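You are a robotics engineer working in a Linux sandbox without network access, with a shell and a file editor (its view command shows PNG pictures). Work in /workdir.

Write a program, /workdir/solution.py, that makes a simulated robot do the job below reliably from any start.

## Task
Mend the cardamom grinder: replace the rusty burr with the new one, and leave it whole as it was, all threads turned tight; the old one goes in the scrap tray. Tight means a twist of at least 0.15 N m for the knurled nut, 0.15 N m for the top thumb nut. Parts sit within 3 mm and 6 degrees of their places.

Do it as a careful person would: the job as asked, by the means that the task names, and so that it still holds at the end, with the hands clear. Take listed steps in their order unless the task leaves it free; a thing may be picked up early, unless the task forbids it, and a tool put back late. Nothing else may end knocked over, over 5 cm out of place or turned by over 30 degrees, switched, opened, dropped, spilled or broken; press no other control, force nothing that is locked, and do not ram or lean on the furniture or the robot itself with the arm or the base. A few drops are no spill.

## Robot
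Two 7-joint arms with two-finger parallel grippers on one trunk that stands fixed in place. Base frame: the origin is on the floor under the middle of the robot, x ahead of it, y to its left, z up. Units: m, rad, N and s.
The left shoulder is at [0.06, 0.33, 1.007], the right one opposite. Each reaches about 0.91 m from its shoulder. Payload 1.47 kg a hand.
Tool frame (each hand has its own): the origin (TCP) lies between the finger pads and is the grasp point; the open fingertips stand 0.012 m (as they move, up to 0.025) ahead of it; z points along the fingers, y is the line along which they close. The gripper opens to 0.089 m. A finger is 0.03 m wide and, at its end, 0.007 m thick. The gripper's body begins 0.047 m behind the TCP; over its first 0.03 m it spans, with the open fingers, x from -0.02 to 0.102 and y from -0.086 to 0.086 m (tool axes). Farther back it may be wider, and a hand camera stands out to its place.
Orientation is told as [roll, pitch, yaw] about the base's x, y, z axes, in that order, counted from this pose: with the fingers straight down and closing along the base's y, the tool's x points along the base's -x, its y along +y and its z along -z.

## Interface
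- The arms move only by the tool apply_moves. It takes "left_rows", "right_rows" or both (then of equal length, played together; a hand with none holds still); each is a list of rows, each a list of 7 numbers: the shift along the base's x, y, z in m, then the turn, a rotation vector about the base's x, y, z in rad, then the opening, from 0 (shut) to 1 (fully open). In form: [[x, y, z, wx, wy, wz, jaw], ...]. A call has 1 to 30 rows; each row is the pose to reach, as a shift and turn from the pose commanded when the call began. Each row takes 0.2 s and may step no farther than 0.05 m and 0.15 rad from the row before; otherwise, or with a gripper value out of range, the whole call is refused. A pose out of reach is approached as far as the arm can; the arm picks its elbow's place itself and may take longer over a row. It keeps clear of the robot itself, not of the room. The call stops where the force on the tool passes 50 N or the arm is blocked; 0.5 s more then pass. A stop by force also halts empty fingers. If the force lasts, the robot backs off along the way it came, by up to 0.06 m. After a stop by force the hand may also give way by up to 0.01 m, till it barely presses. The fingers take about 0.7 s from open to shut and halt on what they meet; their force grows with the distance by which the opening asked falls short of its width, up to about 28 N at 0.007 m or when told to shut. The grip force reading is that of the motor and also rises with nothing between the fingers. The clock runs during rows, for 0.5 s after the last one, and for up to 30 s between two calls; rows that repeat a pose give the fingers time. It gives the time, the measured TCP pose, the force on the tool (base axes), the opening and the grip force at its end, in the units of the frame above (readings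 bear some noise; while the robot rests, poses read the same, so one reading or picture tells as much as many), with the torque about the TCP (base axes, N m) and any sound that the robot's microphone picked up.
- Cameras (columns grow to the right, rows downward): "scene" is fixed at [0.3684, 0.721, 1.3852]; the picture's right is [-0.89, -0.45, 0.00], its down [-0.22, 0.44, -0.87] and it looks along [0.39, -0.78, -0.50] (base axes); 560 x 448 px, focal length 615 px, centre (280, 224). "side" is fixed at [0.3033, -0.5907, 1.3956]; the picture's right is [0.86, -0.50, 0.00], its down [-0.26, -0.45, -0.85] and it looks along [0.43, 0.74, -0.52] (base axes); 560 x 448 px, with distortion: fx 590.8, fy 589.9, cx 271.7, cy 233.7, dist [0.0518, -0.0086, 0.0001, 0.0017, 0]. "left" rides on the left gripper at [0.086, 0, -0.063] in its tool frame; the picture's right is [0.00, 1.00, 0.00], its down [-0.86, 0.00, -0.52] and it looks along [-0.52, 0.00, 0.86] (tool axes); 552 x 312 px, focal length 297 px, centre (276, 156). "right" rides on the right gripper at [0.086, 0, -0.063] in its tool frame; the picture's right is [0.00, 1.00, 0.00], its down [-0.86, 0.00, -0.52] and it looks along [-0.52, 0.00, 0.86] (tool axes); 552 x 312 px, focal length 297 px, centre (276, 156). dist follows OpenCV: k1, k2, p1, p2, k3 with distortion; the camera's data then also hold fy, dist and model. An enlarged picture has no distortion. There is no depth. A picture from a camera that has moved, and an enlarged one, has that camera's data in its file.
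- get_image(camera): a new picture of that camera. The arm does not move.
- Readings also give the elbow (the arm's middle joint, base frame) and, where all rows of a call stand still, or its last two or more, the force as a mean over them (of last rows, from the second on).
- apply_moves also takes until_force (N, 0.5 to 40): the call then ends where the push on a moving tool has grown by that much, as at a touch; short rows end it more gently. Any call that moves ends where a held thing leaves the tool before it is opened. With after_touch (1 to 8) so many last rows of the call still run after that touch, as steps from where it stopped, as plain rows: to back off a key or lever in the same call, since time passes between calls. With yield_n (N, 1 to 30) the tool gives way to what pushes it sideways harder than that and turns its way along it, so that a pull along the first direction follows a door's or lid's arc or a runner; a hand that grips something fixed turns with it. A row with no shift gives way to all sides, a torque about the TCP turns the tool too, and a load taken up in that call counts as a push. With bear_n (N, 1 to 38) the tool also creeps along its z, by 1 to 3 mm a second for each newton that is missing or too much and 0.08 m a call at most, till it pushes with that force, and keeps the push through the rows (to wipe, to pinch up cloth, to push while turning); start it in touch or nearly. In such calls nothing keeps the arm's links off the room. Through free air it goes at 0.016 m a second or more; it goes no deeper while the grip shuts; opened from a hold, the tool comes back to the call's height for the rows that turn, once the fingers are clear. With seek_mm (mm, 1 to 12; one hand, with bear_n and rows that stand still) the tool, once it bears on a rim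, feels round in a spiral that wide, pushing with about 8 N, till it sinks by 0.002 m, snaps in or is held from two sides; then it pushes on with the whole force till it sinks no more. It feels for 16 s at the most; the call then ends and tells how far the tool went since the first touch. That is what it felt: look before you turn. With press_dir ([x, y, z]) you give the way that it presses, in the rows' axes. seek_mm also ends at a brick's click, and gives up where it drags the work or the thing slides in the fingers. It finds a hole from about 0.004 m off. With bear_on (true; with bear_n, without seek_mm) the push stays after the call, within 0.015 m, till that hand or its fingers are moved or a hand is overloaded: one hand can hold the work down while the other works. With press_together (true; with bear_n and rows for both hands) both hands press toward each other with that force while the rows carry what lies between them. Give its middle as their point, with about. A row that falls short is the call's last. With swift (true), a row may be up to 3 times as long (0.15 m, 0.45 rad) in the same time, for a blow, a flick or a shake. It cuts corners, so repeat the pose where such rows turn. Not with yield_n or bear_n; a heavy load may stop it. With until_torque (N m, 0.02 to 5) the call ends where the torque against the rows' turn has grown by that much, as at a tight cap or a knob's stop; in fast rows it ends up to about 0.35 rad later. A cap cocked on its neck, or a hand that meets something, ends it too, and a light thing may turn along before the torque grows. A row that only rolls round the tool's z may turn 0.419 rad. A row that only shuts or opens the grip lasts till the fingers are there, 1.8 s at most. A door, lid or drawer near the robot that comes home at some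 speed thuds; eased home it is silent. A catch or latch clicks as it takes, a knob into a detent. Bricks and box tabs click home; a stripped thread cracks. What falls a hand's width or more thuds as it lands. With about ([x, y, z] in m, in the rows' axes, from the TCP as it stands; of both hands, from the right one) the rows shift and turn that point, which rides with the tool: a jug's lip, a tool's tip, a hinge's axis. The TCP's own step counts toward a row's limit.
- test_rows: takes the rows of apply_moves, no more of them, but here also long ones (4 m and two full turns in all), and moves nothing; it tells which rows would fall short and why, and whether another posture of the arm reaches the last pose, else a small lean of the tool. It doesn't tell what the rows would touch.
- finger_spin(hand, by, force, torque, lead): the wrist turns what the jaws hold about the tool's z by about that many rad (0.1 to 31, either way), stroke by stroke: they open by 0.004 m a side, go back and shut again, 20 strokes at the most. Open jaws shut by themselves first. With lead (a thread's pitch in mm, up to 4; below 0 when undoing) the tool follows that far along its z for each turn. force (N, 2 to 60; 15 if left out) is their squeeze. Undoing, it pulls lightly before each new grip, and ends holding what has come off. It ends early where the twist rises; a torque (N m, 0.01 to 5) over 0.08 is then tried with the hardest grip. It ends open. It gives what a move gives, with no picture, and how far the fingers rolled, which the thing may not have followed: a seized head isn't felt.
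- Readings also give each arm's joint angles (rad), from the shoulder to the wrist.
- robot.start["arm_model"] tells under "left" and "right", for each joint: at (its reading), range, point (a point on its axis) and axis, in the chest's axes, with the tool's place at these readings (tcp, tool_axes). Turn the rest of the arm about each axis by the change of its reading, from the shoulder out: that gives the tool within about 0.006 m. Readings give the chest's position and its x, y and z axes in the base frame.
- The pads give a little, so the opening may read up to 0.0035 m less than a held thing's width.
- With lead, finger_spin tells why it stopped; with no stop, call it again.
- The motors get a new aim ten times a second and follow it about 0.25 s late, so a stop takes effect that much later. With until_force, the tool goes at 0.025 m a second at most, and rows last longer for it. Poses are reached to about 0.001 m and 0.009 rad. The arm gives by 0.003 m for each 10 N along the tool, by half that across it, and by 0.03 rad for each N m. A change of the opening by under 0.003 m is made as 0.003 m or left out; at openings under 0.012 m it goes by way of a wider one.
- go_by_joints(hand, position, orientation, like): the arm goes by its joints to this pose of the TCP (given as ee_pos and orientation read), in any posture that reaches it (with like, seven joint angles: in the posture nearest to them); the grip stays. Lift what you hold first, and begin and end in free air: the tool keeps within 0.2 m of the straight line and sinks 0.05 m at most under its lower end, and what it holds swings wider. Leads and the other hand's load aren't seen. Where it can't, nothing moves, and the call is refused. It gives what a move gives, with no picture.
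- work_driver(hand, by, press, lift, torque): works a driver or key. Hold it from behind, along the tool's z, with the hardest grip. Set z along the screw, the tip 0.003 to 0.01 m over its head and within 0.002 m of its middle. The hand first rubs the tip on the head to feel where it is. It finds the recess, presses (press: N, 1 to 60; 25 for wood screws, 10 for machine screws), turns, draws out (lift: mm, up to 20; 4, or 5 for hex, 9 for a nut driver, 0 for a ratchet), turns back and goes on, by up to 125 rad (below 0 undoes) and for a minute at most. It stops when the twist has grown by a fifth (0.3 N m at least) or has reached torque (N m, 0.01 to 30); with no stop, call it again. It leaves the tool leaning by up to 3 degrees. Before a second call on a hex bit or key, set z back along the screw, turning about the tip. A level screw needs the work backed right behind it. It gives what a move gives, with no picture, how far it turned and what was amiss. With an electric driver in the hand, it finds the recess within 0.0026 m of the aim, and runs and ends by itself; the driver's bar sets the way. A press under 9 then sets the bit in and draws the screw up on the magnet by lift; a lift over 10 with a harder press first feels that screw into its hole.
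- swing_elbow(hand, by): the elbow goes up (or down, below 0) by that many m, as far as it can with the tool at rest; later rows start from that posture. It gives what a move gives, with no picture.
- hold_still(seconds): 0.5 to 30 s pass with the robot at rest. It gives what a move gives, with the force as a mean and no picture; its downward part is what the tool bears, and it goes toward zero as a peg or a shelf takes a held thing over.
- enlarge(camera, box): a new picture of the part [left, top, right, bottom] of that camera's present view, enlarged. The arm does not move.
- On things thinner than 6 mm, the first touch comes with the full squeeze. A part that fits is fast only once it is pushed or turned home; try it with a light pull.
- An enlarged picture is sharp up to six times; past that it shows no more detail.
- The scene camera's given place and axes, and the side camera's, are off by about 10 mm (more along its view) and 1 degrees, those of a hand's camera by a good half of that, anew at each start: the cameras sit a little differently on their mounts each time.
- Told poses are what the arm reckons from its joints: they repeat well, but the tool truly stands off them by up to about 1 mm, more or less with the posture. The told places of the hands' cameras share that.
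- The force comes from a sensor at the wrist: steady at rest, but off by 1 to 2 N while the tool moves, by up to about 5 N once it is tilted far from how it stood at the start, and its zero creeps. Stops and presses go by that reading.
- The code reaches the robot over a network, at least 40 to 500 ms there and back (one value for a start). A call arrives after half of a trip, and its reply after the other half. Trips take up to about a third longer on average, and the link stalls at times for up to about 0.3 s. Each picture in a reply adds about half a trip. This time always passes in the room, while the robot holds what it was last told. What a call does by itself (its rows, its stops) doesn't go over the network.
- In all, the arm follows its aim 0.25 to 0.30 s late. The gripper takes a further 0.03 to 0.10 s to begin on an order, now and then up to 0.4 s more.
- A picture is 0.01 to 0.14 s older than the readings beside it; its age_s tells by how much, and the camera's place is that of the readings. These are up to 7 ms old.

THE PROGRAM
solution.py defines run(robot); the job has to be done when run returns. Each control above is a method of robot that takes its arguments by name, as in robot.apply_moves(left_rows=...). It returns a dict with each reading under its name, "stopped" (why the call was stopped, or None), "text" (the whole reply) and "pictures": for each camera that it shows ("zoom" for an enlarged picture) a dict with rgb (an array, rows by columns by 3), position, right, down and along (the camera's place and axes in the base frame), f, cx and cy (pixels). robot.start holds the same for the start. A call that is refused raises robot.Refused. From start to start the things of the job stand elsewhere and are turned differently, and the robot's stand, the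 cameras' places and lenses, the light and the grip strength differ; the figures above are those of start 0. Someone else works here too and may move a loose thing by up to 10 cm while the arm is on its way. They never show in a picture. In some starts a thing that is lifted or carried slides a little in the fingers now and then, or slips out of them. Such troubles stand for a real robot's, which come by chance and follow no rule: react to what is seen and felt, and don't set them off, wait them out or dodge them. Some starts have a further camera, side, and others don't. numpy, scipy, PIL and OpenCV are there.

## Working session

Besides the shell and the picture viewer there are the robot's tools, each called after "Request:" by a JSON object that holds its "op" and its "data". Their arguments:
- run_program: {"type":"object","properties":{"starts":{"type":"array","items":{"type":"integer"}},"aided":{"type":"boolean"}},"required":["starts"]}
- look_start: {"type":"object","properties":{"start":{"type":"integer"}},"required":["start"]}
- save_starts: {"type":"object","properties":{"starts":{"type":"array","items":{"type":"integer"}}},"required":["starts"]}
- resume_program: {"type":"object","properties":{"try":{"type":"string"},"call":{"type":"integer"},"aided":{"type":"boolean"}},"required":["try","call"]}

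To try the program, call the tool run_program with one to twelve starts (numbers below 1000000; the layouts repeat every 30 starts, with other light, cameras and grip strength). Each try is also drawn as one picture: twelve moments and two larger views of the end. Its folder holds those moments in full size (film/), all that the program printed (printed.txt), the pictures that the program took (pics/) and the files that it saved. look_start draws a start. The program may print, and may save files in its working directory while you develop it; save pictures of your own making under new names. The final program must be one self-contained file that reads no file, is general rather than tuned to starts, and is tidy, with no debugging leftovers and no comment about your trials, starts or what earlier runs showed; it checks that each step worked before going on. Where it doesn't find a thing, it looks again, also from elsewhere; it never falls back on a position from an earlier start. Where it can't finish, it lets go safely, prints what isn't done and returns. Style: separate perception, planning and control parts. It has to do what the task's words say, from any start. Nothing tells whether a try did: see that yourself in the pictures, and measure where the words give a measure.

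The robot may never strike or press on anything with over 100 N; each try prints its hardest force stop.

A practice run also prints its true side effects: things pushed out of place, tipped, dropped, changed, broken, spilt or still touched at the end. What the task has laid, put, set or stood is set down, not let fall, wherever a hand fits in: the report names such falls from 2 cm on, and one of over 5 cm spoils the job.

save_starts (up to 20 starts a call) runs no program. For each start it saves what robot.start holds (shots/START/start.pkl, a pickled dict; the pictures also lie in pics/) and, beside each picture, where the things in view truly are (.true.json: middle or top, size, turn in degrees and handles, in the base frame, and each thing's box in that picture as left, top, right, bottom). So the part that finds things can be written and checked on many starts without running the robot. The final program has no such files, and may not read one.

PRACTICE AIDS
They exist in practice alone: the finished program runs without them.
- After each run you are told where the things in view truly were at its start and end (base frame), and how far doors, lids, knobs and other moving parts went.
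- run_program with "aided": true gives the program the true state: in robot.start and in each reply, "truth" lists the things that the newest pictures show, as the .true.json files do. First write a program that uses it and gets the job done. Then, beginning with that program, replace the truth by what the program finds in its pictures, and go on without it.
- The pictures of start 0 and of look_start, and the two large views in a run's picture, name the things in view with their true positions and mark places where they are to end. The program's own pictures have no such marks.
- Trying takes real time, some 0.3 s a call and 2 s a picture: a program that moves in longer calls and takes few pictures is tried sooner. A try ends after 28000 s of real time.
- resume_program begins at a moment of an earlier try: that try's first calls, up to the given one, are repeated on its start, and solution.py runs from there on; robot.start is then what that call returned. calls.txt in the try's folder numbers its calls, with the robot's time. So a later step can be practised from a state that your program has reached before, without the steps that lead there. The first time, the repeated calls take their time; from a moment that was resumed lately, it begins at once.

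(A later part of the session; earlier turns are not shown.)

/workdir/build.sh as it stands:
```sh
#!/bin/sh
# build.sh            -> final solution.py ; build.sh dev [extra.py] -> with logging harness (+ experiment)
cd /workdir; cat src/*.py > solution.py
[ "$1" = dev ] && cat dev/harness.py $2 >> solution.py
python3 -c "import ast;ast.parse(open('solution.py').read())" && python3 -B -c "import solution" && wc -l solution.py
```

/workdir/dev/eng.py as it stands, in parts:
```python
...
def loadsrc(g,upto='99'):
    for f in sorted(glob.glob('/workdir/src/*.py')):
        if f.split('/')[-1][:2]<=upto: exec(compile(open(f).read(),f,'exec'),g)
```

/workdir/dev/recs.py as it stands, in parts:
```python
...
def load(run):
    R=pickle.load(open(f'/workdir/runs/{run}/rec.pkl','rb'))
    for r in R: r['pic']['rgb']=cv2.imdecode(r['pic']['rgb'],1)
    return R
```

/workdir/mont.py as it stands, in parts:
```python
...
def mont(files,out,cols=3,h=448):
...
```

```bash
cd /workdir && cat src/60_job.py; cat dev/harness.py dev/x_survey.py dev/eng.py dev/dims.py summ.py mont.py
```

```text
# ======================================================================================
# The job
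# ======================================================================================

Load = namedtuple('Load', 'part in_hand')


class Job:
    FIRST_GUESS = np.array([0.695, 0.07, 0.74])
    ATTEMPTS = 7
    CRANK_DRAG = 0.17

    def __init__(self, robot):
        self.arm, self.camera, self.scene = Arm(robot), Camera(robot), Scene()
        self.load = None
        self.yaws = {}
        self.done = []

    # ---- Seeing ------------------------------------------------------------------------

    def dressed(self, view):
        self.arm.align(view.tool)
        view.in_the_way = [Thing(finger_solids(self.arm.opening), view.tool)]
        if self.load:
            view.in_the_way += self.load.part.at(view.tool * self.load.in_hand)
        return view

    def look(self, point, radius):
        return self.dressed(self.camera.close_up(self.arm.tool, point, radius))

    def overviews(self):
        """Overviews of the work from one lookout after another."""
        for pose in lookouts(self.scene.mat.p if self.scene.mat else self.FIRST_GUESS):
            if self.scene.body:
                self.travel(pose, FULL_OPENING)
            else:
                self.arm.unfold(pose)
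            yield self.dressed(self.camera.overview())

    def get_bearings(self):
        """Find the grinder, learn from it how the camera sits, and then find the rest."""
        scene = self.scene
        self.arm.clear_other_arm()
        for overview in self.overviews():
            scene.mat, scene.mat_halves = find_mat(overview, self.FIRST_GUESS[2]) or (None, None)
            fit = scene.mat and find_grinder(overview, scene)
            if borne_out(fit, 0.5):
                break
        else:
            raise Stuck('the grinder is not to be seen')
        scene.body = fit.frame
        self.calibrate_camera()
        overview.camera = overview.told * self.camera.mount
        scene.mat, scene.mat_halves = find_mat(overview, scene.body.p[2])
        if not self.take_stock(overview, [NEW_BURR]):
            self.survey([NEW_BURR])

    def calibrate_camera(self):
        scene = self.scene
        for _ in range(3):
            sightings = []
            for pose in calibration_poses(scene.body):
                if pose.lean == self.arm.aim.lean == 0 and apart(pose.p, self.arm.aim.p) < 0.003:
                    self.arm.play(self.arm.rolled(pose.heading - self.arm.aim.heading, 0.0))
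                else:
                    self.arm.fly([pose], 0.045)
                view = self.look(scene.body.p + UP * 0.12, 0.085)
                fit = track(view, scene.grinder, scene.body, 0.02 if sightings else 0.035,
                            LOOSELY * [1, 1, 2, 0.3, 0.3, 1], rises=span(-0.024, 0.024, 0.006))
                if not sightings:
                    scene.body = Frame.upright(fit.frame.p, fit.frame.yaw)
                    for part in (HOPPER, CRANK):
                        place = fit.frame * scene.stack[part]
                        place = best_yaw(view, part.at(place), place)
                        place = refine(view, part.at, place, STANDING, scene.things([part])).frame
                        scene.stack[part] = Frame.upright(UP * part.seat, place.yaw - fit.frame.yaw)
                if borne_out(fit, 0.5):
                    sightings.append((view, Frame(fit.frame.p, fit.frame.R)))
            if len(sightings) == 4:
                self.camera.mount, scene.body, miss = calibrate(sightings, scene.grinder)
                if miss < 0.8:
                    self.yaws = {part: frame.yaw for part, frame in scene.stack.items()}
                    return
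            fit = find_grinder(next(self.overviews()), scene)
            scene.body = fit.frame if borne_out(fit, 0.5) else scene.body
        raise Stuck('the pictures of the grinder do not agree')

    def take_stock(self, view, missing):
        """Note where an overview shows the things. Tells whether it leaves none missing."""
        scene = self.scene
        fit = track_grinder(view, scene)
        if not borne_out(fit):
            fit = find_grinder(view, scene)
        if not borne_out(fit):
            return False
        scene.body = Frame.upright((*fit.frame.p[:2], scene.mat.p[2]), fit.frame.yaw)
        tray = find_tray(view, scene.mat.p[2])
        scene.tray = tray or scene.tray
        for part in list(scene.loose):
            fit = track_loose(view, scene, part, 0.004)
            if borne_out(fit):
                scene.loose[part] = fit.frame
            else:
                scene.forget(part)
                missing.append(part)
        for part in list(missing):
            fit = find_loose(view, scene, part, scene.mat.p, 0.42)
            if borne_out(fit, 0.65):
                scene.loose[part] = fit.frame
                missing.remove(part)
        return tray is not None and not missing

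    def survey(self, missing=()):
        """Look over the whole work, from one place after another, till all is accounted for."""
        missing = list(missing)
        for view in self.overviews():
            if self.take_stock(view, missing):
                return
        if missing or not self.scene.tray:
            raise Stuck(f'the {missing[0].name if missing else "tray"} is not to be seen')

    def sight_grinder(self, view):
        fit = track_grinder(view, self.scene)
        if not borne_out(fit, 0.5):
            self.survey()
            raise Mishap('the grinder was not where it had been')
        self.scene.body = fit.frame

    def sight_on_shaft(self, part, pose):
        """Look at a part from over the shaft; note and tell whether it is on it."""
        scene = self.scene
        self.travel(self.over_shaft(pose), part.opening)
        view = self.look(scene.body.p + UP * max(part.seat, 0.09), 0.062)
        expected = scene.stack.get(part, Frame(UP * part.seat))
        self.sight_grinder(view)
        fit = track_on_shaft(view, scene, part, expected.p[2] - 0.002, expected.p[2] + 0.002,
                             scene.body.yaw + expected.yaw, 0.4)
        if not borne_out(fit):
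            fit = track_on_shaft(view, scene, part, part.seat - 0.002, SHAFT_TOP,
                                 scene.body.yaw, np.pi)
        scene.forget(part)
        if borne_out(fit):
            scene.stack[part] = scene.body.inverse() * fit.frame
        return borne_out(fit)

    def sight_load(self, view):
        """Measure how the held part sits in the fingers."""
        part, in_hand = self.load
        view.in_the_way = view.in_the_way[:1]
        fit = track(view, part.at, view.tool * in_hand, 0.005, LOOSELY,
                    rises=span(-0.008, 0.002, 0.001))
        if borne_out(fit, 0.45):
            self.load = Load(part, view.tool.inverse() * fit.frame)
        view.in_the_way += part.at(view.tool * self.load.in_hand)

    # ---- Moving about ------------------------------------------------------------------

    def travel(self, goal, opening=None):
        """Go to a pose round or over the things; with a part in hand, low and gently."""
        arm, goal = self.arm, within_reach(goal)
        if self.load:
            points = np.vstack([hand_points(arm.opening),
                                self.load.in_hand.out(self.load.part.surface)])
            margin, gap, step = 0.014, 0.006, 0.024
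        else:
            points = hand_points(max(arm.opening, opening))
            margin, gap, step = 0.020, 0.020, 0.045
            if opening > arm.jaw + 0.02:
                self.rise()
            arm.jaw = opening
        terrain = Terrain(self.scene, self.scene.things())
        arm.fly(plan_path(terrain, points, arm.aim, goal, margin, gap), step)

    def rise(self, height=0.0):
        """Draw the open fingers straight up, out of the things and at least to this height."""
        arm, terrain = self.arm, Terrain(self.scene, self.scene.things(), known=0.2)
        cloud = arm.aim.frame.out(hand_points(arm.opening)) - arm.aim.p
        lift = max(terrain.lift(cloud, arm.aim.p, 0.020) + 0.015, height - arm.aim.p[2])
        if lift > 0:
            arm.fly([within_reach(arm.aim.shifted(UP * lift * s)) for s in (0.5, 1)], 0.03)

    def over_shaft(self, pose):
        return pose.at_height(self.scene.body.p[2] + 0.208)

    def working_lean(self, part):
        frame = self.scene.body * Frame.upright(UP * part.seat, self.yaws.get(part, 0.0))
        return plan_shaft_grasp(self.scene, part, frame).lean

    # ---- Taking and putting ------------------------------------------------------------

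    def reach_down(self, part, frame, grasp):
        """Bring the open fingers down round a part."""
        self.arm.fly([grasp.at_height(self.arm.aim.p[2]), grasp.shifted(
            UP * (min(part.height, 0.025 + part.grip) - part.grip + 0.004))][-2:], 0.03)
        if self.arm.lower(grasp) > 0.003:
            raise Mishap('the fingers met something')

    def hold(self, part, frame):
        self.scene.forget(part)
        self.load = Load(part, self.arm.tool.inverse() * frame)

    def take_off(self, part):
        """Take a part off the shaft."""
        arm, scene = self.arm, self.scene
        if not self.sight_on_shaft(part, plan_shaft_grasp(scene, part, scene.place_of(part))):
            raise Mishap('it is not on the shaft')
        frame = scene.place_of(part)
        if part.pitch:
            frame = Frame.upright((*scene.body.p[:2], frame.p[2]))
        grasp = plan_shaft_grasp(scene, part, frame)
        self.reach_down(part, frame, grasp)
        if part.pitch:
            turns = THREAD_TURNS - max(0.0, scene.stack[part].p[2] - part.seat - MM) / part.pitch
            arm.unscrew(part, turns)
            frame = Frame.upright(frame.p + arm.aim.p - grasp.p)
        else:
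            unloaded = arm.force
            arm.shut_on(part.width)
            arm.yield_sideways(unloaded)
        self.hold(part, frame)
        top = arm.aim.shifted(UP * (scene.body.p[2] + OVER_SHAFT - frame.p[2]))
        arm.fly([top], 0.012)

    def pick_up(self, part, lean):
        """Pick up a part that stands loose; tells whether it could be with this lean."""
        arm, scene = self.arm, self.scene
        for _ in range(4):
            frame = scene.loose[part]
            terrain = Terrain(scene, scene.things(without=[part]))
            grasp, _ = plan_pick(scene, terrain, part, frame, lean)
            if grasp is None:
                raise Stuck(f'there is no room to grip the {part.name}')
            self.travel(grasp.shifted(UP * (HOVER - min(part.grip, 0.02))), part.opening)
            fit = track_loose(self.look(frame.p + UP * part.height / 2, 0.06), scene, part, 0.008)
            if not borne_out(fit):
                self.survey()
                continue
            scene.loose[part] = fit.frame
            swing = wrap(fit.frame.yaw - frame.yaw) if part.period else 0.0
            if apart(fit.frame.p, frame.p) < 0.004 and abs(swing) < 0.1:
                break
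        else:
            raise Mishap('it is not where it seemed to be')
        grasp = grasp_pose(part, fit.frame.p, grasp.heading + swing, grasp.lean)
        self.reach_down(part, fit.frame, grasp)
        arm.shut_on(part.width)
        self.hold(part, fit.frame)
        arm.fly([arm.aim.shifted(UP * 0.012)], 0.012)
        return grasp.lean == lean

    def set_down(self, spot, ground):
        """Stand the held part on a spot, if the ground there has the colour that it should."""
        arm, scene, part = self.arm, self.scene, self.load.part
        pose = placing_pose(self.load.in_hand, *spot)
        self.travel(pose.shifted(UP * 0.062 - 0.02 * level(spot.heading)))
        view = self.look(spot.foot + UP * 0.03, 0.07)
        self.sight_load(view)
        footprint = Frame.upright(*spot).out(underside(part.surface) * [1, 1, 0])
        around = np.vstack([footprint + shift for shift in circle(0.005, 4)]
                           + [spot.foot + circle(part.width / 2 + 0.014, 24)])
        around = around[scene.on_mat(around, 0.003)]
        if not ground_looks(view, ground, around, scene.grinder(scene.body) + [
                thing for thing in scene.strewn() if ground is is_blue]):
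            self.survey()
            raise Mishap('the place for it had changed')
        pose = placing_pose(self.load.in_hand, *spot)
        self.travel(pose.shifted(UP * 0.012))
        for _ in range(3):
            if arm.lower(pose.shifted(-UP * 0.005), 2.5) < 0.008:
                break
        else:
            arm.fly([pose.shifted(UP * 0.03)], 0.012)
            self.survey()
            raise Mishap('something is under it')
        frame = self.let_go()
        scene.loose[part] = Frame.upright((*frame.p[:2], spot.foot[2]), frame.yaw)
        self.rise(arm.aim.p[2] + 0.05)
        fit = track_loose(self.look(spot.foot + UP * part.height / 2, 0.06), scene, part, 0.008)
        if not borne_out(fit):
            scene.forget(part)
            raise Mishap('it does not stand where it was put')
        scene.loose[part] = fit.frame

    def let_go(self):
        """Open the fingers; tells where the part was."""
        part, in_hand = self.load
        frame, self.load = self.arm.tool * in_hand, None
        self.arm.open(part.opening)
        return frame

    def park(self):
        """Stand the held part on the mat, leaving room for those still to come off."""
        part = self.load.part
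        later = [other for other in self.scene.stack
                 if other is not RUSTY_BURR and RUSTY_BURR in self.scene.stack]
        leans = {other: self.working_lean(other) for other in later}
        lean = placing_pose(self.load.in_hand, np.zeros(3), 0.0).lean
        spots = plan_parking(self.scene, {**leans, part: lean}) or plan_parking(self.scene, {part: lean})
        if not spots:
            raise Stuck(f'there is no room on the mat for the {part.name}')
        self.set_down(spots[part], is_blue)

    def insertion_pose(self, height, yaw, nudge=(0.0, 0.0, 0.0)):
        """The pose that holds the part on the shaft's axis with its foot at this height."""
        part, in_hand = self.load
        body = self.scene.body
        foot = body.p + UP * height + nudge
        askew = (placing_pose(in_hand, foot, 0.0).frame * in_hand).yaw
        headings = shaft_headings(self.scene, part, body.yaw + yaw - askew)
        top = body.p + UP * OVER_SHAFT
        return placing_pose(in_hand, foot, max(
            headings, key=lambda h: min(0.002, spare_reach(*placing_pose(in_hand, top, h)))))

    def put_on(self, yaw):
        """Slide the held part down the shaft to its seat, or a nut to the start of its thread."""
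        arm, scene, part = self.arm, self.scene, self.load.part
        self.travel(self.insertion_pose(OVER_SHAFT + 0.002, yaw))
        view = self.look(scene.body.p + UP * 0.15, 0.06)
        self.sight_load(view)
        self.sight_grinder(view)
< truncated 58 characters >P + 0.004, yaw))], 0.012)
        rest = part.seat + THREAD_TURNS * part.pitch
        for nudge in (np.zeros(3), np.zeros(3), *circle(1.2 * MM, 5), *circle(2.2 * MM, 6)):
            goal = self.insertion_pose(rest - 0.003, yaw, nudge)
            if apart(goal.p, arm.aim.p) > 0.8 * MM:
                arm.move([arm.aim.shifted(UP * 0.002), goal.at_height(arm.aim.p[2] + 0.002)], 0.002)
            if arm.lower(goal) < 0.0055:
                break
        else:
            arm.fly([self.insertion_pose(OVER_SHAFT, yaw)], 0.012)
            raise Mishap('it does not go onto the shaft')
        if part.pitch:
            self.start_thread()
        frame = self.let_go()
        scene.stack[part] = Frame.upright(UP * rest, frame.yaw - scene.body.yaw)

    def start_thread(self):
        """Give the held nut a first part of a turn about its own axis."""
        arm, in_hand = self.arm, self.load.in_hand
        foot = (arm.aim.frame * in_hand).p - UP * 0.7 * MM
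        arm.move([placing_pose(in_hand, foot, arm.aim.heading - angle)
                  for angle in span(0, 1.0, 0.25)], 0.003)

    def screw_home(self, nut):
        """Run a nut that is on the shaft down its thread, and tighten it."""
        arm, scene = self.arm, self.scene
        frame = Frame(scene.body.p + UP * scene.stack[nut].p[2])
        grasp = grasp_pose(nut, frame.p, azimuth(frame.p), 0.0)
        if np.linalg.norm(arm.aim.p - grasp.p) > 0.012:
            self.travel(self.over_shaft(grasp), nut.opening)
            self.reach_down(nut, frame, grasp)
        else:
            arm.fly([grasp._replace(heading=arm.aim.heading)], 0.003)
        arm.run_down(nut, (frame.p[2] - scene.body.p[2] - nut.seat) / nut.pitch - 0.2)
        scene.stack[nut] = Frame(UP * nut.seat)
        twist = arm.tighten(nut)
        arm.open(nut.opening)
        if twist < TIGHT + 0.02:
            raise Mishap(f'it bore a twist of only {twist:.2f} N m')
        print(f'The {nut.name} is tight: {twist:.2f} N m.')

    # ---- The steps ---------------------------------------------------------------------

    def take(self, part):
        """Get the part into the fingers, held as the shaft needs it."""
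        if self.load:
            return
        if part in self.scene.stack:
            self.take_off(part)
        elif not self.pick_up(part, self.working_lean(part)):
            self.park()
            if not self.pick_up(part, self.working_lean(part)):
                raise Mishap('it could not be gripped the right way')

    def remove(self, part):
        self.take(part)
        self.park()

    def scrap(self, part):
        self.take(part)
        spot = plan_scrapping(self.scene, part, placing_pose(self.load.in_hand, np.zeros(3), 0).lean)
        if spot is None:
            raise Stuck('the tray is out of reach')
        self.set_down(spot, is_red)

    def seated(self, part, slack=0.0):
        frame = self.scene.stack.get(part)
        return (frame is not None and -0.002 < frame.p[2] - part.seat < 0.002 + slack
                and apart(frame.p, (0, 0)) < 0.0025 and frame.tilt < (0.17 if part is CRANK else 0.07))

    def fit(self, part):
        arm, scene = self.arm, self.scene
        if not self.seated(part, THREAD_TURNS * part.pitch):
            self.take(part)
            self.put_on(self.yaws.get(part, 0.0) + self.CRANK_DRAG * (part is CRANK))
        if part.pitch:
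            self.screw_home(part)
        pose = plan_shaft_grasp(scene, part, scene.place_of(part))
        self.rise()
        if not (self.sight_on_shaft(part, pose) and self.seated(part)):
            raise Mishap('it does not sit on its seat')

    def recover(self, part, mishap):
        """Find out how things stand after a mishap."""
        arm, scene = self.arm, self.scene
        if isinstance(mishap, Slipped):
            self.load = None
            scene.forget(part)
        if self.load:
            return
        arm.open(min(FULL_OPENING, max(arm.opening, part.width) + 0.013))
        self.rise()
        if part in scene.loose:
            self.survey()
        elif not self.sight_on_shaft(part, plan_shaft_grasp(scene, part, scene.body)):
            self.survey([part])

    def persist(self, step, part):
        """Carry out a step, trying again after each mishap."""
        mishap = None
        for _ in range(self.ATTEMPTS):
            try:
                if mishap:
                    self.recover(part, mishap)
                step(part)
                self.done.append((step.__name__, part))
                return
            except Mishap as trouble:
                print(f'Trouble with the {part.name}: {trouble}.')
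                mishap = trouble
        raise Stuck(f'the {part.name} gave trouble again and again')

    def steps(self):
        return ([(self.remove, part) for part in reversed(ABOVE_BURR)] + [(self.scrap, RUSTY_BURR)]
                + [(self.fit, part) for part in (NEW_BURR, *ABOVE_BURR)])

    def work(self):
        self.get_bearings()
        for step, part in self.steps():
            self.persist(step, part)

    def withdraw(self):
        """Put down what is held and take the hand away from the work."""
        if self.load:
            self.park()
        if self.scene.body:
            self.arm.open(self.arm.opening + 0.013)
            self.rise()
            self.travel(next(lookouts(self.scene.mat.p)), FULL_OPENING)


def run(robot):
    job = Job(robot)
    for stage in (job.work, job.withdraw):
        try:
            stage()
        except (Mishap, Stuck, robot.Refused) as reason:
            print(f'Stopped: {reason}.')
    undone = [f'{step.__name__} the {part.name}' for step, part in job.steps()
              if (step.__name__, part) not in job.done]
    print('Not done: ' + ', '.join(undone) + '.' if undone else 'The grinder is mended.')


# ------------------------------------------------------------------ dev harness
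import pickle, sys, time, traceback, inspect
_run = run
_N = {'cardamom grinder body': None, 'top thumb nut': THUMB_NUT, 'grinder crank': CRANK, 'knurled nut': KNURLED_NUT,
      'grinder hopper': HOPPER, 'grinding ring': RING, 'rusty burr': RUSTY_BURR, 'new burr': NEW_BURR}
_NAME = {v: k for k, v in _N.items()}
_C = {p: np.array([0.0305 * (p is CRANK), 0, {CRANK: .030, HOPPER: .058, KNURLED_NUT: .01}.get(p, p.height) / 2]) for p in _NAME if p}
class Spy:
    def __init__(s, robot):
        s.r, s.start, s.Refused = robot, robot.start, robot.Refused
        s.T = {t['name']: t for t in robot.start.get('truth', [])}; s.rec = []; s.job = None; s.last = {}; s.n = 0; s.t = 0; s.cpu = time.process_time()
    def where(s):
        return '>'.join(f.function for f in inspect.stack(0)[::-1] if f.function in WHERE)[-48:]
    def cmp(s, part, f):
        t = s.T.get(_NAME[part])
        if not t or not AIDED: return np.round(f.p, 4), round(np.degrees(f.yaw), 1), round(np.degrees(f.tilt), 1)
        c = f.out(_C[part]) if part else f.p
        e = (c - t['centre']) * 1000
        if not part: e[2] = (c[2] - .737) * 1000
        return f"e={np.round(e, 1)} yaw={np.degrees(f.yaw):.1f}/{t['yaw']} tilt={np.degrees(f.tilt):.1f}/{t['tilt']}"
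    def diffs(s):
        j = s.job; sc = j.scene
        now = {None: sc.body} if sc.body else {}
        now.update(sc.loose)
        if sc.body: now.update(sc.stack)
        for p, f in now.items():
            if s.last.get(p) is not f:
                s.last[p] = f; print('      ~', p.name if p else 'body', 'stack' if p in sc.stack else '', s.cmp(p, sc.place_of(p) if p else f), np.round(f.p * 1000, 1) if p in sc.stack else '')
        if j.load and s.last.get('load') is not j.load:
            s.last['load'] = j.load; print('      ~ load', j.load.part.name, np.round(j.load.in_hand.p * 1000, 1), s.cmp(j.load.part, j.arm.tool * j.load.in_hand))
    def __getattr__(s, name):
        fn = getattr(s.r, name)
        def call(**k):
            s.diffs(); cpu = time.process_time() - s.cpu; s.n += 1
            r = fn(**k); j = s.job; s.t = r.get('time', s.t)
            old = dict(s.T)
            for t in r.get('truth', []): s.T[t['name']] = t
            if r.get('pictures'):
                pic = dict(list(r['pictures'].values())[0]); pic['rgb'] = cv2.imencode('.jpg', pic['rgb'], [cv2.IMWRITE_JPEG_QUALITY, 98, cv2.IMWRITE_JPEG_SAMPLING_FACTOR, cv2.IMWRITE_JPEG_SAMPLING_FACTOR_444])[1]
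                fr = lambda f: f and (f.p, f.R)
                s.rec.append(dict(tag=s.where(), n=s.n, pic=pic, w=j.arm.opening, T=dict(s.T), mount=fr(j.camera.mount), load=j.load and (j.load.part.name, fr(j.load.in_hand)),
                    body=fr(j.scene.body), mat=fr(j.scene.mat), halves=j.scene.mat_halves, tray=fr(j.scene.tray), stack={p.name: fr(f) for p, f in j.scene.stack.items()}, loose={p.name: fr(f) for p, f in j.scene.loose.items()}))
                print(f'{s.n} pic{len(s.rec) - 1} {s.where()}' + (f' cpu={cpu:.1f}' if cpu > .5 else ''))
            elif 'left_ee_pos' in r:
                ex = [l[:60] for l in r['text'].split('\n') if l and not l.startswith(('left', 'right_', 'time', 'chest'))]
                ch = [f"{n[-7:]}{t['centre'] if 'centre' in t else t['top']}y{t['yaw']:.0f}t{t.get('tilt')}" for n, t in s.T.items() if n in old and t != old[n] and n != 'scrap']
                print(f"{s.n} t={s.t} {s.where()} r{len(k.get('left_rows', []))} p={r['left_ee_pos']} q7={r['left_joint angles'][6]} F={r['left_force']} Mz={r['left_moment'][2]} w={r['left_grip_width']}", *ch, *ex, f'cpu={cpu:.1f}' if cpu > .5 else '')
            s.cpu = time.process_time(); return r
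        return call
WHERE = {n for c in (Job, Arm) for n in vars(c)} - {'play', 'move', 'persist', 'work', 'look', 'take', '__init__', 'fly'}
def _logged(name):
    f = globals()[name]
    def g(*a, **k):
        r = f(*a, **k)
        if isinstance(r, Fit): print(f'      {name} sup={r.support:.2f} n={r.count}')
        elif name == 'calibrate': print('      mount', np.round(r[0].p * 1000, 1), np.round(np.degrees(Rotation.from_matrix(r[0].R).as_rotvec()), 2), 'miss', round(r[2], 2))
        else: print('     ', name, r if not isinstance(r, dict) else {p.name: (np.round(v.foot[:2], 3).tolist(), round(v.heading, 2)) for p, v in r.items()})
        return r
    globals()[name] = g
for _n in ('track', 'find_loose', 'find_grinder', 'calibrate', 'plan_parking', 'plan_scrapping', 'ground_looks'): _logged(_n)
def run(robot):
    global AIDED
    AIDED = 'truth' in robot.start
    out = sys.stdout; sys.stdout = open('log.txt', 'w', buffering=1); np.set_printoptions(suppress=True, precision=4)
    spy = Spy(robot); init = Job.__init__
    def init2(self, r): spy.job = self; init(self, r)
    Job.__init__ = init2
    try: _run(spy); spy.diffs()
    except Exception: traceback.print_exc(file=sys.stdout); traceback.print_exc(file=out, limit=-2)
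    pickle.dump(spy.rec, open('rec.pkl', 'wb')); sys.stdout.close(); sys.stdout = out
    print(*[l[:110] for l in open('log.txt') if l.startswith(('Trouble', 'Stopped', 'Not done', 'The '))][-8:], 't =', spy.t, sep='')
def _work(self):
    self.get_bearings(); print('      mat',self.scene.mat.p,np.degrees(self.scene.mat.yaw),self.scene.mat_halves,'tray',self.scene.tray.p,np.degrees(self.scene.tray.yaw))
Job.work=_work; Job.withdraw=lambda s:None; Job.steps=lambda s:[]
import sys,glob; sys.path[:0]=['/workdir','/workdir/dev']
def loadsrc(g,upto='99'):
    for f in sorted(glob.glob('/workdir/src/*.py')):
        if f.split('/')[-1][:2]<=upto: exec(compile(open(f).read(),f,'exec'),g)
from eng import *; loadsrc(globals(),'30')
from recs import load; from mont import mont; import pickle
np.set_printoptions(suppress=True,precision=2,linewidth=160)
S={'cardamom grinder body':(BODY,0),'top thumb nut':(THUMB_SOLIDS,.021),'grinder crank':(CRANK_SOLIDS,.030),'knurled nut':(KNURLED_SOLIDS,.01),'grinder hopper':(HOPPER_SOLIDS,.058),'grinding ring':(RING_SOLIDS,.022),'rusty burr':(BURR_SOLIDS,.031),'new burr':(BURR_SOLIDS,.031)}
def tframe(T,n):
    t=T[n]; c=np.array(t['centre'],float); y=np.radians(t['yaw'])
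    if n=='cardamom grinder body': c[2]=0.737; return Frame.upright(c,y)
    R=turn(UP*y)
    if n=='grinder crank':
        R=R@turn([0,np.radians(t['tilt']),0]); return Frame(c-R@[0.0305,0,0.015],R)
    return Frame(c-UP*S[n][1]/2,R)
def overlay(view,things,others=(),k=2,tag=''):
    im=cv2.resize((((view.rgb/255)**.7)*255).astype(np.uint8)[:,:,::-1],None,fx=k,fy=k,interpolation=cv2.INTER_CUBIC)
    P,Tn=visible_edges(view,things,others); n,o,f=nearest_edges(view,P,Tn,2.)
    for u,ok in zip(view.project(P),f&(abs(o)<1.3)): cv2.circle(im,tuple(int(x) for x in np.clip((u+.5)*k*8-4,-1e5,1e5)),10,(0,255,0) if ok else (0,0,255),-1,cv2.LINE_AA,3)
    cv2.putText(im,tag,(3,22),0,.8,(0,255,255),2); return im
if __name__=='__main__':
    R=load('010_start12'); ims=[]
    for i in (3,4,5,6,22,16):
        r=R[i]; v=View(r['pic'],Frame()); fing=Thing(finger_solids(r['w']),Frame(r['p'],r['R']))
        b=tframe(r['T'],'cardamom grinder body'); names=[n for n in S if apart(tframe(r['T'],n).p,b.p)<0.01]
        rel=[(S[n][0],b.inverse()*tframe(r['T'],n)) for n in names]
        build=lambda f:[Thing(s,f*x) for s,x in rel]
        P,Tn=visible_edges(v,build(b),[fing]); sh=lattice(span(-.012,.012,.0006),span(-.012,.012,.0006),span(-.008,.008,.002))
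        sc=edge_scores(v,P,Tn,sh); k=sc.argmax(); fit=refine(v,build,b.moved(sh[k]),[.003]*3+[.01]*3,[fing])
        print(i,v.grain,len(P),sc[k],sh[k]*1000,(fit.frame.p-b.p)*1000,fit[1:])
        ims.append(overlay(v,build(fit.frame),[fing],tag=str(i)))
    mont(ims,'/workdir/m.png',2,500)
import json,glob,pickle,numpy as np,cv2
def truth(s):
    T={}
    for f in glob.glob(f'shots/{s}/pics/*.true.json'):
        for t in json.load(open(f))['things']: T[t['name']]=t
    return T
if __name__=='__main__':
  ims=[];iml=[]
  for s in range(30):
    T=truth(s)
    st=pickle.load(open(f'shots/{s}/start.pkl','rb'))
    b=T['cardamom grinder body']
    if s>=20: print(s,b['centre'],b['yaw'],T['grinder crank']['yaw'],T['new burr']['centre'],T['scrap']['top'],st['left_ee_pos'],st['right_ee_pos'])
    ims.append(cv2.resize(st['pictures']['scene']['rgb'],(336,269),interpolation=cv2.INTER_AREA))
  cv2.imwrite('m_scene.png',np.vstack([np.hstack(ims[i*6:i*6+6]) for i in range(5)])[:,:,::-1])
import sys,cv2,numpy as np
def mont(files,out,cols=3,h=448):
    ims=[cv2.imread(f) if isinstance(f,str) else f for f in files]
    ims=[cv2.resize(i,(int(i.shape[1]*h/i.shape[0]),h),interpolation=cv2.INTER_CUBIC if h>i.shape[0] else cv2.INTER_AREA) for i in ims]
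    w=max(i.shape[1] for i in ims)
    rows=(len(ims)+cols-1)//cols
    M=np.zeros((rows*h,cols*w,3),np.uint8)
    for k,i in enumerate(ims):
        i=i.copy()
        if isinstance(files[k],str): cv2.putText(i,files[k].split('/')[-1],(3,12),0,.4,(0,255,255))
        M[k//cols*h:k//cols*h+h,k%cols*w:k%cols*w+i.shape[1]]=i
    cv2.imwrite(out,M)
if __name__=='__main__':
    mont(sys.argv[4:],sys.argv[1],int(sys.argv[2]),int(sys.argv[3]))
```

```bash
cd /workdir && ./build.sh dev dev/x_survey.py
```

```text
1725 solution.py
```

Request:
{"op": "run_program", "data": {"starts": [0,4,22], "aided": true}}

```text
start 0: the program ran to its end; ended at 21 s after 14 calls; force stops 0; side effects: none; picture: runs/011_start0/film.png
truly, at the start (base frame, m): cardamom grinder body middle [0.728, 0.136, 0.82], turned -128.0 degrees; new burr middle [0.618, -0.098, 0.752], turned 57.0 degrees; grinding ring middle [0.728, 0.136, 0.816], turned -128.0 degrees; grinder hopper middle [0.728, 0.136, 0.842], turned -128.0 degrees; grinder crank middle [0.7, 0.125, 0.896], turned -158.0 degrees; knurled nut middle [0.728, 0.136, 0.876], turned -128.0 degrees; top thumb nut middle [0.728, 0.136, 0.903], turned -128.0 degrees; rusty burr middle [0.728, 0.136, 0.82], turned -128.0 degrees; scrap top [0.726, -0.079, 0.741], turned -114.0 degrees
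truly, at the end (base frame, m): cardamom grinder body middle [0.728, 0.136, 0.82], turned -128.0 degrees; new burr middle [0.618, -0.098, 0.752], turned 57.0 degrees; grinding ring middle [0.728, 0.136, 0.816], turned -128.0 degrees; grinder hopper middle [0.728, 0.136, 0.842], turned -128.0 degrees; grinder crank middle [0.7, 0.125, 0.896], turned -158.0 degrees; knurled nut middle [0.728, 0.136, 0.876], turned -128.0 degrees; top thumb nut middle [0.728, 0.136, 0.903], turned -128.0 degrees; rusty burr middle [0.728, 0.136, 0.82], turned -128.0 degrees; scrap top [0.726, -0.079, 0.741], turned -114.0 degrees; blue work board middle [0.705, 0.061, 0.731], turned -92.0 degrees; scrap tray middle [0.726, -0.079, 0.748], turned -114.0 degrees; carrier stem middle [0.795, 0.4, 0.82], turned -90.0 degrees; grinder leaflet middle [0.991, 0.088, 0.858], turned -90.0 degrees; small tea glass middle [0.7, 0.405, 0.764], turned -90.0 degrees; dry tag middle [0.61, -0.418, 0.767], turned 0.0 degrees; small tea glass middle [0.61, 0.405, 0.764], turned -90.0 degrees
The grinder is mended.
t =20.7

start 4: the program ran to its end; ended at 34 s after 26 calls; force stops 0; side effects: none; picture: runs/011_start4/film.png
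truly, at the start (base frame, m): cardamom grinder body middle [0.683, 0.136, 0.82], turned -106.0 degrees; new burr middle [0.805, 0.158, 0.752], turned 53.0 degrees; grinding ring middle [0.683, 0.136, 0.816], turned -106.0 degrees; grinder hopper middle [0.683, 0.136, 0.842], turned -106.0 degrees; grinder crank middle [0.661, 0.115, 0.896], turned -136.0 degrees; knurled nut middle [0.683, 0.136, 0.876], turned -106.0 degrees; top thumb nut middle [0.683, 0.136, 0.903], turned -106.0 degrees; rusty burr middle [0.683, 0.136, 0.82], turned -106.0 degrees; scrap top [0.721, -0.054, 0.741], turned -106.0 degrees
truly, at the end (base frame, m): cardamom grinder body middle [0.683, 0.136, 0.82], turned -106.0 degrees; new burr middle [0.805, 0.158, 0.752], turned 53.0 degrees; grinding ring middle [0.683, 0.136, 0.816], turned -106.0 degrees; grinder hopper middle [0.683, 0.136, 0.842], turned -106.0 degrees; grinder crank middle [0.661, 0.115, 0.896], turned -136.0 degrees; knurled nut middle [0.683, 0.136, 0.876], turned -106.0 degrees; top thumb nut middle [0.683, 0.136, 0.903], turned -106.0 degrees; rusty burr middle [0.683, 0.136, 0.82], turned -106.0 degrees; scrap top [0.721, -0.054, 0.741], turned -106.0 degrees; clean tag middle [0.61, -0.408, 0.767], turned 0.0 degrees; dry tag middle [0.61, -0.368, 0.767], turned 0.0 degrees; tag block middle [0.61, -0.388, 0.735], turned -90.0 degrees; scrap tray middle [0.721, -0.054, 0.748], turned -106.0 degrees
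Stopped: the grinder is not to be seen.
The grinder is mended.
t =30.9

start 22: the program ran to its end; ended at 23 s after 14 calls; force stops 0; side effects: none; picture: runs/011_start22/film.png
truly, at the start (base frame, m): cardamom grinder body middle [0.669, 0.089, 0.82], turned -105.0 degrees; new burr middle [0.685, -0.075, 0.752], turned -169.0 degrees; grinding ring middle [0.669, 0.089, 0.816], turned -105.0 degrees; grinder hopper middle [0.669, 0.089, 0.842], turned -105.0 degrees; grinder crank middle [0.647, 0.067, 0.896], turned -135.0 degrees; knurled nut middle [0.669, 0.089, 0.876], turned -105.0 degrees; top thumb nut middle [0.669, 0.089, 0.903], turned -105.0 degrees; rusty burr middle [0.669, 0.089, 0.82], turned -105.0 degrees; scrap top [0.77, -0.119, 0.741], turned -92.0 degrees; small tea glass middle [0.61, 0.405, 0.764], turned -90.0 degrees
truly, at the end (base frame, m): cardamom grinder body middle [0.669, 0.089, 0.82], turned -105.0 degrees; new burr middle [0.685, -0.075, 0.752], turned -169.0 degrees; grinding ring middle [0.669, 0.089, 0.816], turned -105.0 degrees; grinder hopper middle [0.669, 0.089, 0.842], turned -105.0 degrees; grinder crank middle [0.647, 0.067, 0.896], turned -135.0 degrees; knurled nut middle [0.669, 0.089, 0.876], turned -105.0 degrees; top thumb nut middle [0.669, 0.089, 0.903], turned -105.0 degrees; rusty burr middle [0.669, 0.089, 0.82], turned -105.0 degrees; scrap top [0.77, -0.119, 0.741], turned -92.0 degrees; blue work board middle [0.721, 0.072, 0.731], turned -92.0 degrees; scrap tray middle [0.77, -0.119, 0.748], turned -92.0 degrees; small tea glass middle [0.61, 0.405, 0.764], turned -90.0 degrees; carrier stem middle [0.795, 0.4, 0.82], turned -90.0 degrees; small tea glass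 middle [0.7, 0.405, 0.764], turned -90.0 degrees; stem block middle [0.795, 0.4, 0.745], turned -90.0 degrees; grinder leaflet middle [1.036, 0.091, 0.858], turned -84.0 degrees
The grinder is mended.
t =22.2
```

```bash
cd /workdir && for s in 0 4 22; do echo == $s; cut -c1-220 runs/011_start$s/log.txt; done
```

```text
== 0
1 t=3.8 get_bearings>clear_other_arm r0 p=[0.3203, 0.2253, 1.1619] q7=-2.468 F=[-0.1, 0.2, 0.2] Mz=0.0 w=0.0888 right joints allow a turn about the tool's z of: [5.585, -0. 
2 t=8.1 get_bearings>overviews>unfold r0 p=[0.5836, 0.0698, 1.2416] q7=0.592 F=[0.0, -0.4, 0.3] Mz=0.03 w=0.0888 
3 pic0 get_bearings>overviews
4 pic1 get_bearings>overviews
5 pic2 get_bearings>overviews
6 pic3 get_bearings>overviews
      track sup=0.78 n=663
      track sup=0.15 n=659
      track sup=0.77 n=685
      track sup=0.16 n=663
      track sup=0.15 n=696
      find_grinder sup=0.78 n=663
      ~ body  e=[-1.1 -0.8 15.6] yaw=-127.6/-128.0 tilt=0.1/0 
      ~ rusty burr stack e=[-1.2 -0.8 16.4] yaw=-127.6/-128.0 tilt=0.1/0 [ 0.  0. 68.]
      ~ grinding ring stack e=[-1.2 -0.8 15.6] yaw=-127.6/-128.0 tilt=0.1/0 [ 0.  0. 68.]
      ~ hopper stack e=[-1.2 -0.8 15.6] yaw=-127.6/-128.0 tilt=0.1/0 [ 0.  0. 76.]
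      ~ knurled nut stack e=[-1.3 -0.9 15.6] yaw=-127.6/-128.0 tilt=0.1/0 [  0.   0. 134.]
      ~ crank stack e=[  8.1 -14.   15.5] yaw=-127.6/-158.0 tilt=0.1/0 [  0.   0. 144.]
      ~ thumb nut stack e=[-1.3 -0.9 16.1] yaw=-127.6/-128.0 tilt=0.1/0 [  0.   0. 156.]
7 t=12.4 get_bearings>calibrate_camera r7 p=[0.7263, 0.1349, 0.9984] q7=0.056 F=[0.7, -0.2, 0.3] Mz=-0.01 w=0.0888 cpu=0.9
8 pic4 get_bearings>calibrate_camera
      track sup=0.88 n=593
      ~ body  e=[-4.   0.2 16.1] yaw=-127.5/-128.0 tilt=0.0/0 
      ~ hopper stack e=[-4.   0.2 16.1] yaw=52.5/-128.0 tilt=0.0/0 [ 0.  0. 76.]
      ~ crank stack e=[-4.2 -0.3 16.1] yaw=-157.7/-158.0 tilt=0.0/0 [  0.   0. 144.]
9 t=14.7 get_bearings>calibrate_camera r6 p=[0.7063, 0.1401, 0.9878] q7=0.016 F=[0.3, 0.2, 0.1] Mz=-0.01 w=0.0888 
10 pic5 get_bearings>calibrate_camera
      track sup=0.89 n=563
11 t=17.6 get_bearings>calibrate_camera r6 p=[0.7071, 0.1419, 0.9869] q7=2.037 F=[0.2, 0.2, 0.3] Mz=-0.01 w=0.0888 a glass[0.61, 0.405, 0.764]y-90t0 
12 pic6 get_bearings>calibrate_camera
      track sup=0.88 n=602
13 t=20.7 get_bearings>calibrate_camera r11 p=[0.7074, 0.1423, 0.9864] q7=-2.007 F=[0.0, 0.0, 0.2] Mz=0.0 w=0.0888 
14 pic7 get_bearings>calibrate_camera
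      track sup=0.84 n=582
      mount [-0.7 -0.9 16. ] [ 0.08 -0.04  0.07] miss 0.29
      track sup=0.85 n=680
      find_loose sup=1.00 n=59
      mat [0.7054 0.0608 0.7373] 87.54023742675781 [0.2694 0.1496] tray [ 0.7249 -0.078   0.7373] 155.6395263671875
The grinder is mended.
      ~ body  e=[0.3 0.1 0.3] yaw=-127.6/-128.0 tilt=0.0/0 
      ~ new burr  e=[0.1 0.6 1.1] yaw=0.0/57.0 tilt=0.0/0 
== 4
1 t=3.2 get_bearings>clear_other_arm r0 p=[0.3703, 0.2781, 1.0985] q7=-2.445 F=[-0.2, 0.3, -0.1] Mz=-0.01 w=0.0888 right joints allow a turn about the tool's z of: [5.585, -0. 
2 t=8.0 get_bearings>overviews>unfold r0 p=[0.5839, 0.0701, 1.2413] q7=0.588 F=[-0.4, -0.1, 0.5] Mz=0.0 w=0.0888 
3 pic0 get_bearings>overviews
4 pic1 get_bearings>overviews
5 pic2 get_bearings>overviews
6 pic3 get_bearings>overviews
7 t=13.1 get_bearings>overviews>unfold r0 p=[0.7131, 0.1708, 1.0615] q7=0.414 F=[-0.6, 0.1, 0.2] Mz=-0.02 w=0.0888 
8 pic4 get_bearings>overviews
9 pic5 get_bearings>overviews
10 pic6 get_bearings>overviews
11 pic7 get_bearings>overviews
12 t=18.7 get_bearings>overviews>unfold r0 p=[0.6924, -0.0501, 1.0609] q7=0.745 F=[-0.6, 0.0, 0.4] Mz=-0.01 w=0.0888 
13 pic8 get_bearings>overviews
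14 pic9 get_bearings>overviews
15 pic10 get_bearings>overviews
16 pic11 get_bearings>overviews
17 t=25.3 get_bearings>overviews>unfold r0 p=[0.5529, 0.2901, 1.0915] q7=0.295 F=[-0.8, -0.1, 0.4] Mz=0.01 w=0.0888 
18 pic12 get_bearings>overviews
19 pic13 get_bearings>overviews
20 pic14 get_bearings>overviews
21 pic15 get_bearings>overviews
22 t=30.9 get_bearings>overviews>unfold r0 p=[0.5533, -0.1305, 1.0923] q7=1.028 F=[-0.5, -0.1, 0.4] Mz=0.0 w=0.0888 
23 pic16 get_bearings>overviews
24 pic17 get_bearings>overviews
25 pic18 get_bearings>overviews
26 pic19 get_bearings>overviews
Stopped: the grinder is not to be seen.
The grinder is mended.
== 22
1 t=3.3 get_bearings>clear_other_arm r0 p=[0.4027, 0.228, 1.0697] q7=-2.773 F=[-0.1, 0.0, 0.2] Mz=0.0 w=0.0888 right joints allow a turn about the tool's z of: [5.585, -1. 
2 t=8.0 get_bearings>overviews>unfold r0 p=[0.5841, 0.0697, 1.2415] q7=0.599 F=[-0.1, -0.1, 0.2] Mz=0.0 w=0.0888 
3 pic0 get_bearings>overviews
4 pic1 get_bearings>overviews
5 pic2 get_bearings>overviews
6 pic3 get_bearings>overviews
      track sup=0.80 n=699
      track sup=0.18 n=679
      track sup=0.80 n=699
      track sup=0.19 n=701
      track sup=0.18 n=695
      find_grinder sup=0.80 n=699
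      ~ body  e=[0.2 1.7 9.9] yaw=74.6/-105.0 tilt=0.4/0 
      ~ rusty burr stack e=[ 0.1  1.1 10.7] yaw=74.6/-105.0 tilt=0.4/0 [ 0.  0. 68.]
      ~ grinding ring stack e=[0.1 1.1 9.9] yaw=74.6/-105.0 tilt=0.4/0 [ 0.  0. 68.]
      ~ hopper stack e=[0.1 0.9 9.9] yaw=74.6/-105.0 tilt=0.4/0 [ 0.  0. 76.]
      ~ knurled nut stack e=[0.1 0.7 9.9] yaw=74.6/-105.0 tilt=0.4/0 [  0.   0. 134.]
      ~ crank stack e=[30.2 52.  10.1] yaw=74.6/-135.0 tilt=0.4/0 [  0.   0. 144.]
      ~ thumb nut stack e=[ 0.1  0.5 10.4] yaw=74.6/-105.0 tilt=0.4/0 [  0.   0. 156.]
7 t=13.0 get_bearings>calibrate_camera r6 p=[0.6683, 0.0911, 0.9938] q7=0.068 F=[-0.4, -0.3, 0.1] Mz=0.04 w=0.0888 cpu=0.9
8 pic4 get_bearings>calibrate_camera
      track sup=0.87 n=618
      ~ body  e=[-1.3  0.2  7.9] yaw=74.7/-105.0 tilt=0.0/0 
      ~ hopper stack e=[-1.3  0.2  7.9] yaw=-105.3/-105.0 tilt=0.0/0 [ 0.  0. 76.]
      ~ crank stack e=[-1.2  0.9  7.9] yaw=-135.8/-135.0 tilt=0.0/0 [  0.   0. 144.]
9 t=16.3 get_bearings>calibrate_camera r6 p=[0.6492, 0.0996, 0.9829] q7=0.028 F=[0.2, 0.1, 0.0] Mz=-0.01 w=0.0888 a glass[0.7, 0.405, 0.764]y-90t0 
10 pic5 get_bearings>calibrate_camera
      track sup=0.88 n=570
11 t=18.7 get_bearings>calibrate_camera r6 p=[0.6494, 0.0998, 0.9822] q7=2.032 F=[-0.3, -0.2, 0.1] Mz=0.01 w=0.0888 
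12 pic6 get_bearings>calibrate_camera
      track sup=0.89 n=619
13 t=22.2 get_bearings>calibrate_camera r11 p=[0.6499, 0.1, 0.9827] q7=-1.972 F=[-0.2, 0.0, 0.3] Mz=0.0 w=0.0888 
14 pic7 get_bearings>calibrate_camera
      track sup=0.86 n=562
      mount [-3.  -1.1  7.8] [-0.06  0.48  0.1 ] miss 0.45
      track sup=0.91 n=685
      find_loose sup=1.00 n=59
      mat [0.7219 0.0727 0.7373] 87.95767974853514 [0.268  0.1492] tray [ 0.7694 -0.1168  0.7373] 177.96951293945312
The grinder is mended.
      ~ body  e=[0.9 0.1 0.3] yaw=74.6/-105.0 tilt=0.0/0 
      ~ new burr  e=[1.  0.4 1.1] yaw=0.0/-169.0 tilt=0.0/0 
```

```bash
cd /workdir && cat dev/recs.py && cat > dev/v2.py <<'EOF'
from eng import *; loadsrc(globals(),'32')
from recs import load; from mont import mont
import sys
def mosaic(R,i):
    t=[R[i+k]['pic'] for k in range(4)]
    return {**t[0],'rgb':np.vstack([np.hstack([t[0]['rgb'],t[1]['rgb']]),np.hstack([t[2]['rgb'],t[3]['rgb']])])}
if __name__=='__main__':
    ims=[mosaic(load(n),0)['rgb'][:,:,::-1] for n in sys.argv[1:]]
    print(ims[0].shape)
    mont(ims,'/workdir/m.png',2,450)
EOF
cd dev && python3 v2.py 011_start0 011_start4 011_start22
```

```text
import pickle,cv2,numpy as np,glob
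def load(run):
    R=pickle.load(open(f'/workdir/runs/{run}/rec.pkl','rb'))
    for r in R: r['pic']['rgb']=cv2.imdecode(r['pic']['rgb'],1)
    return R
(624, 1104, 3)
```

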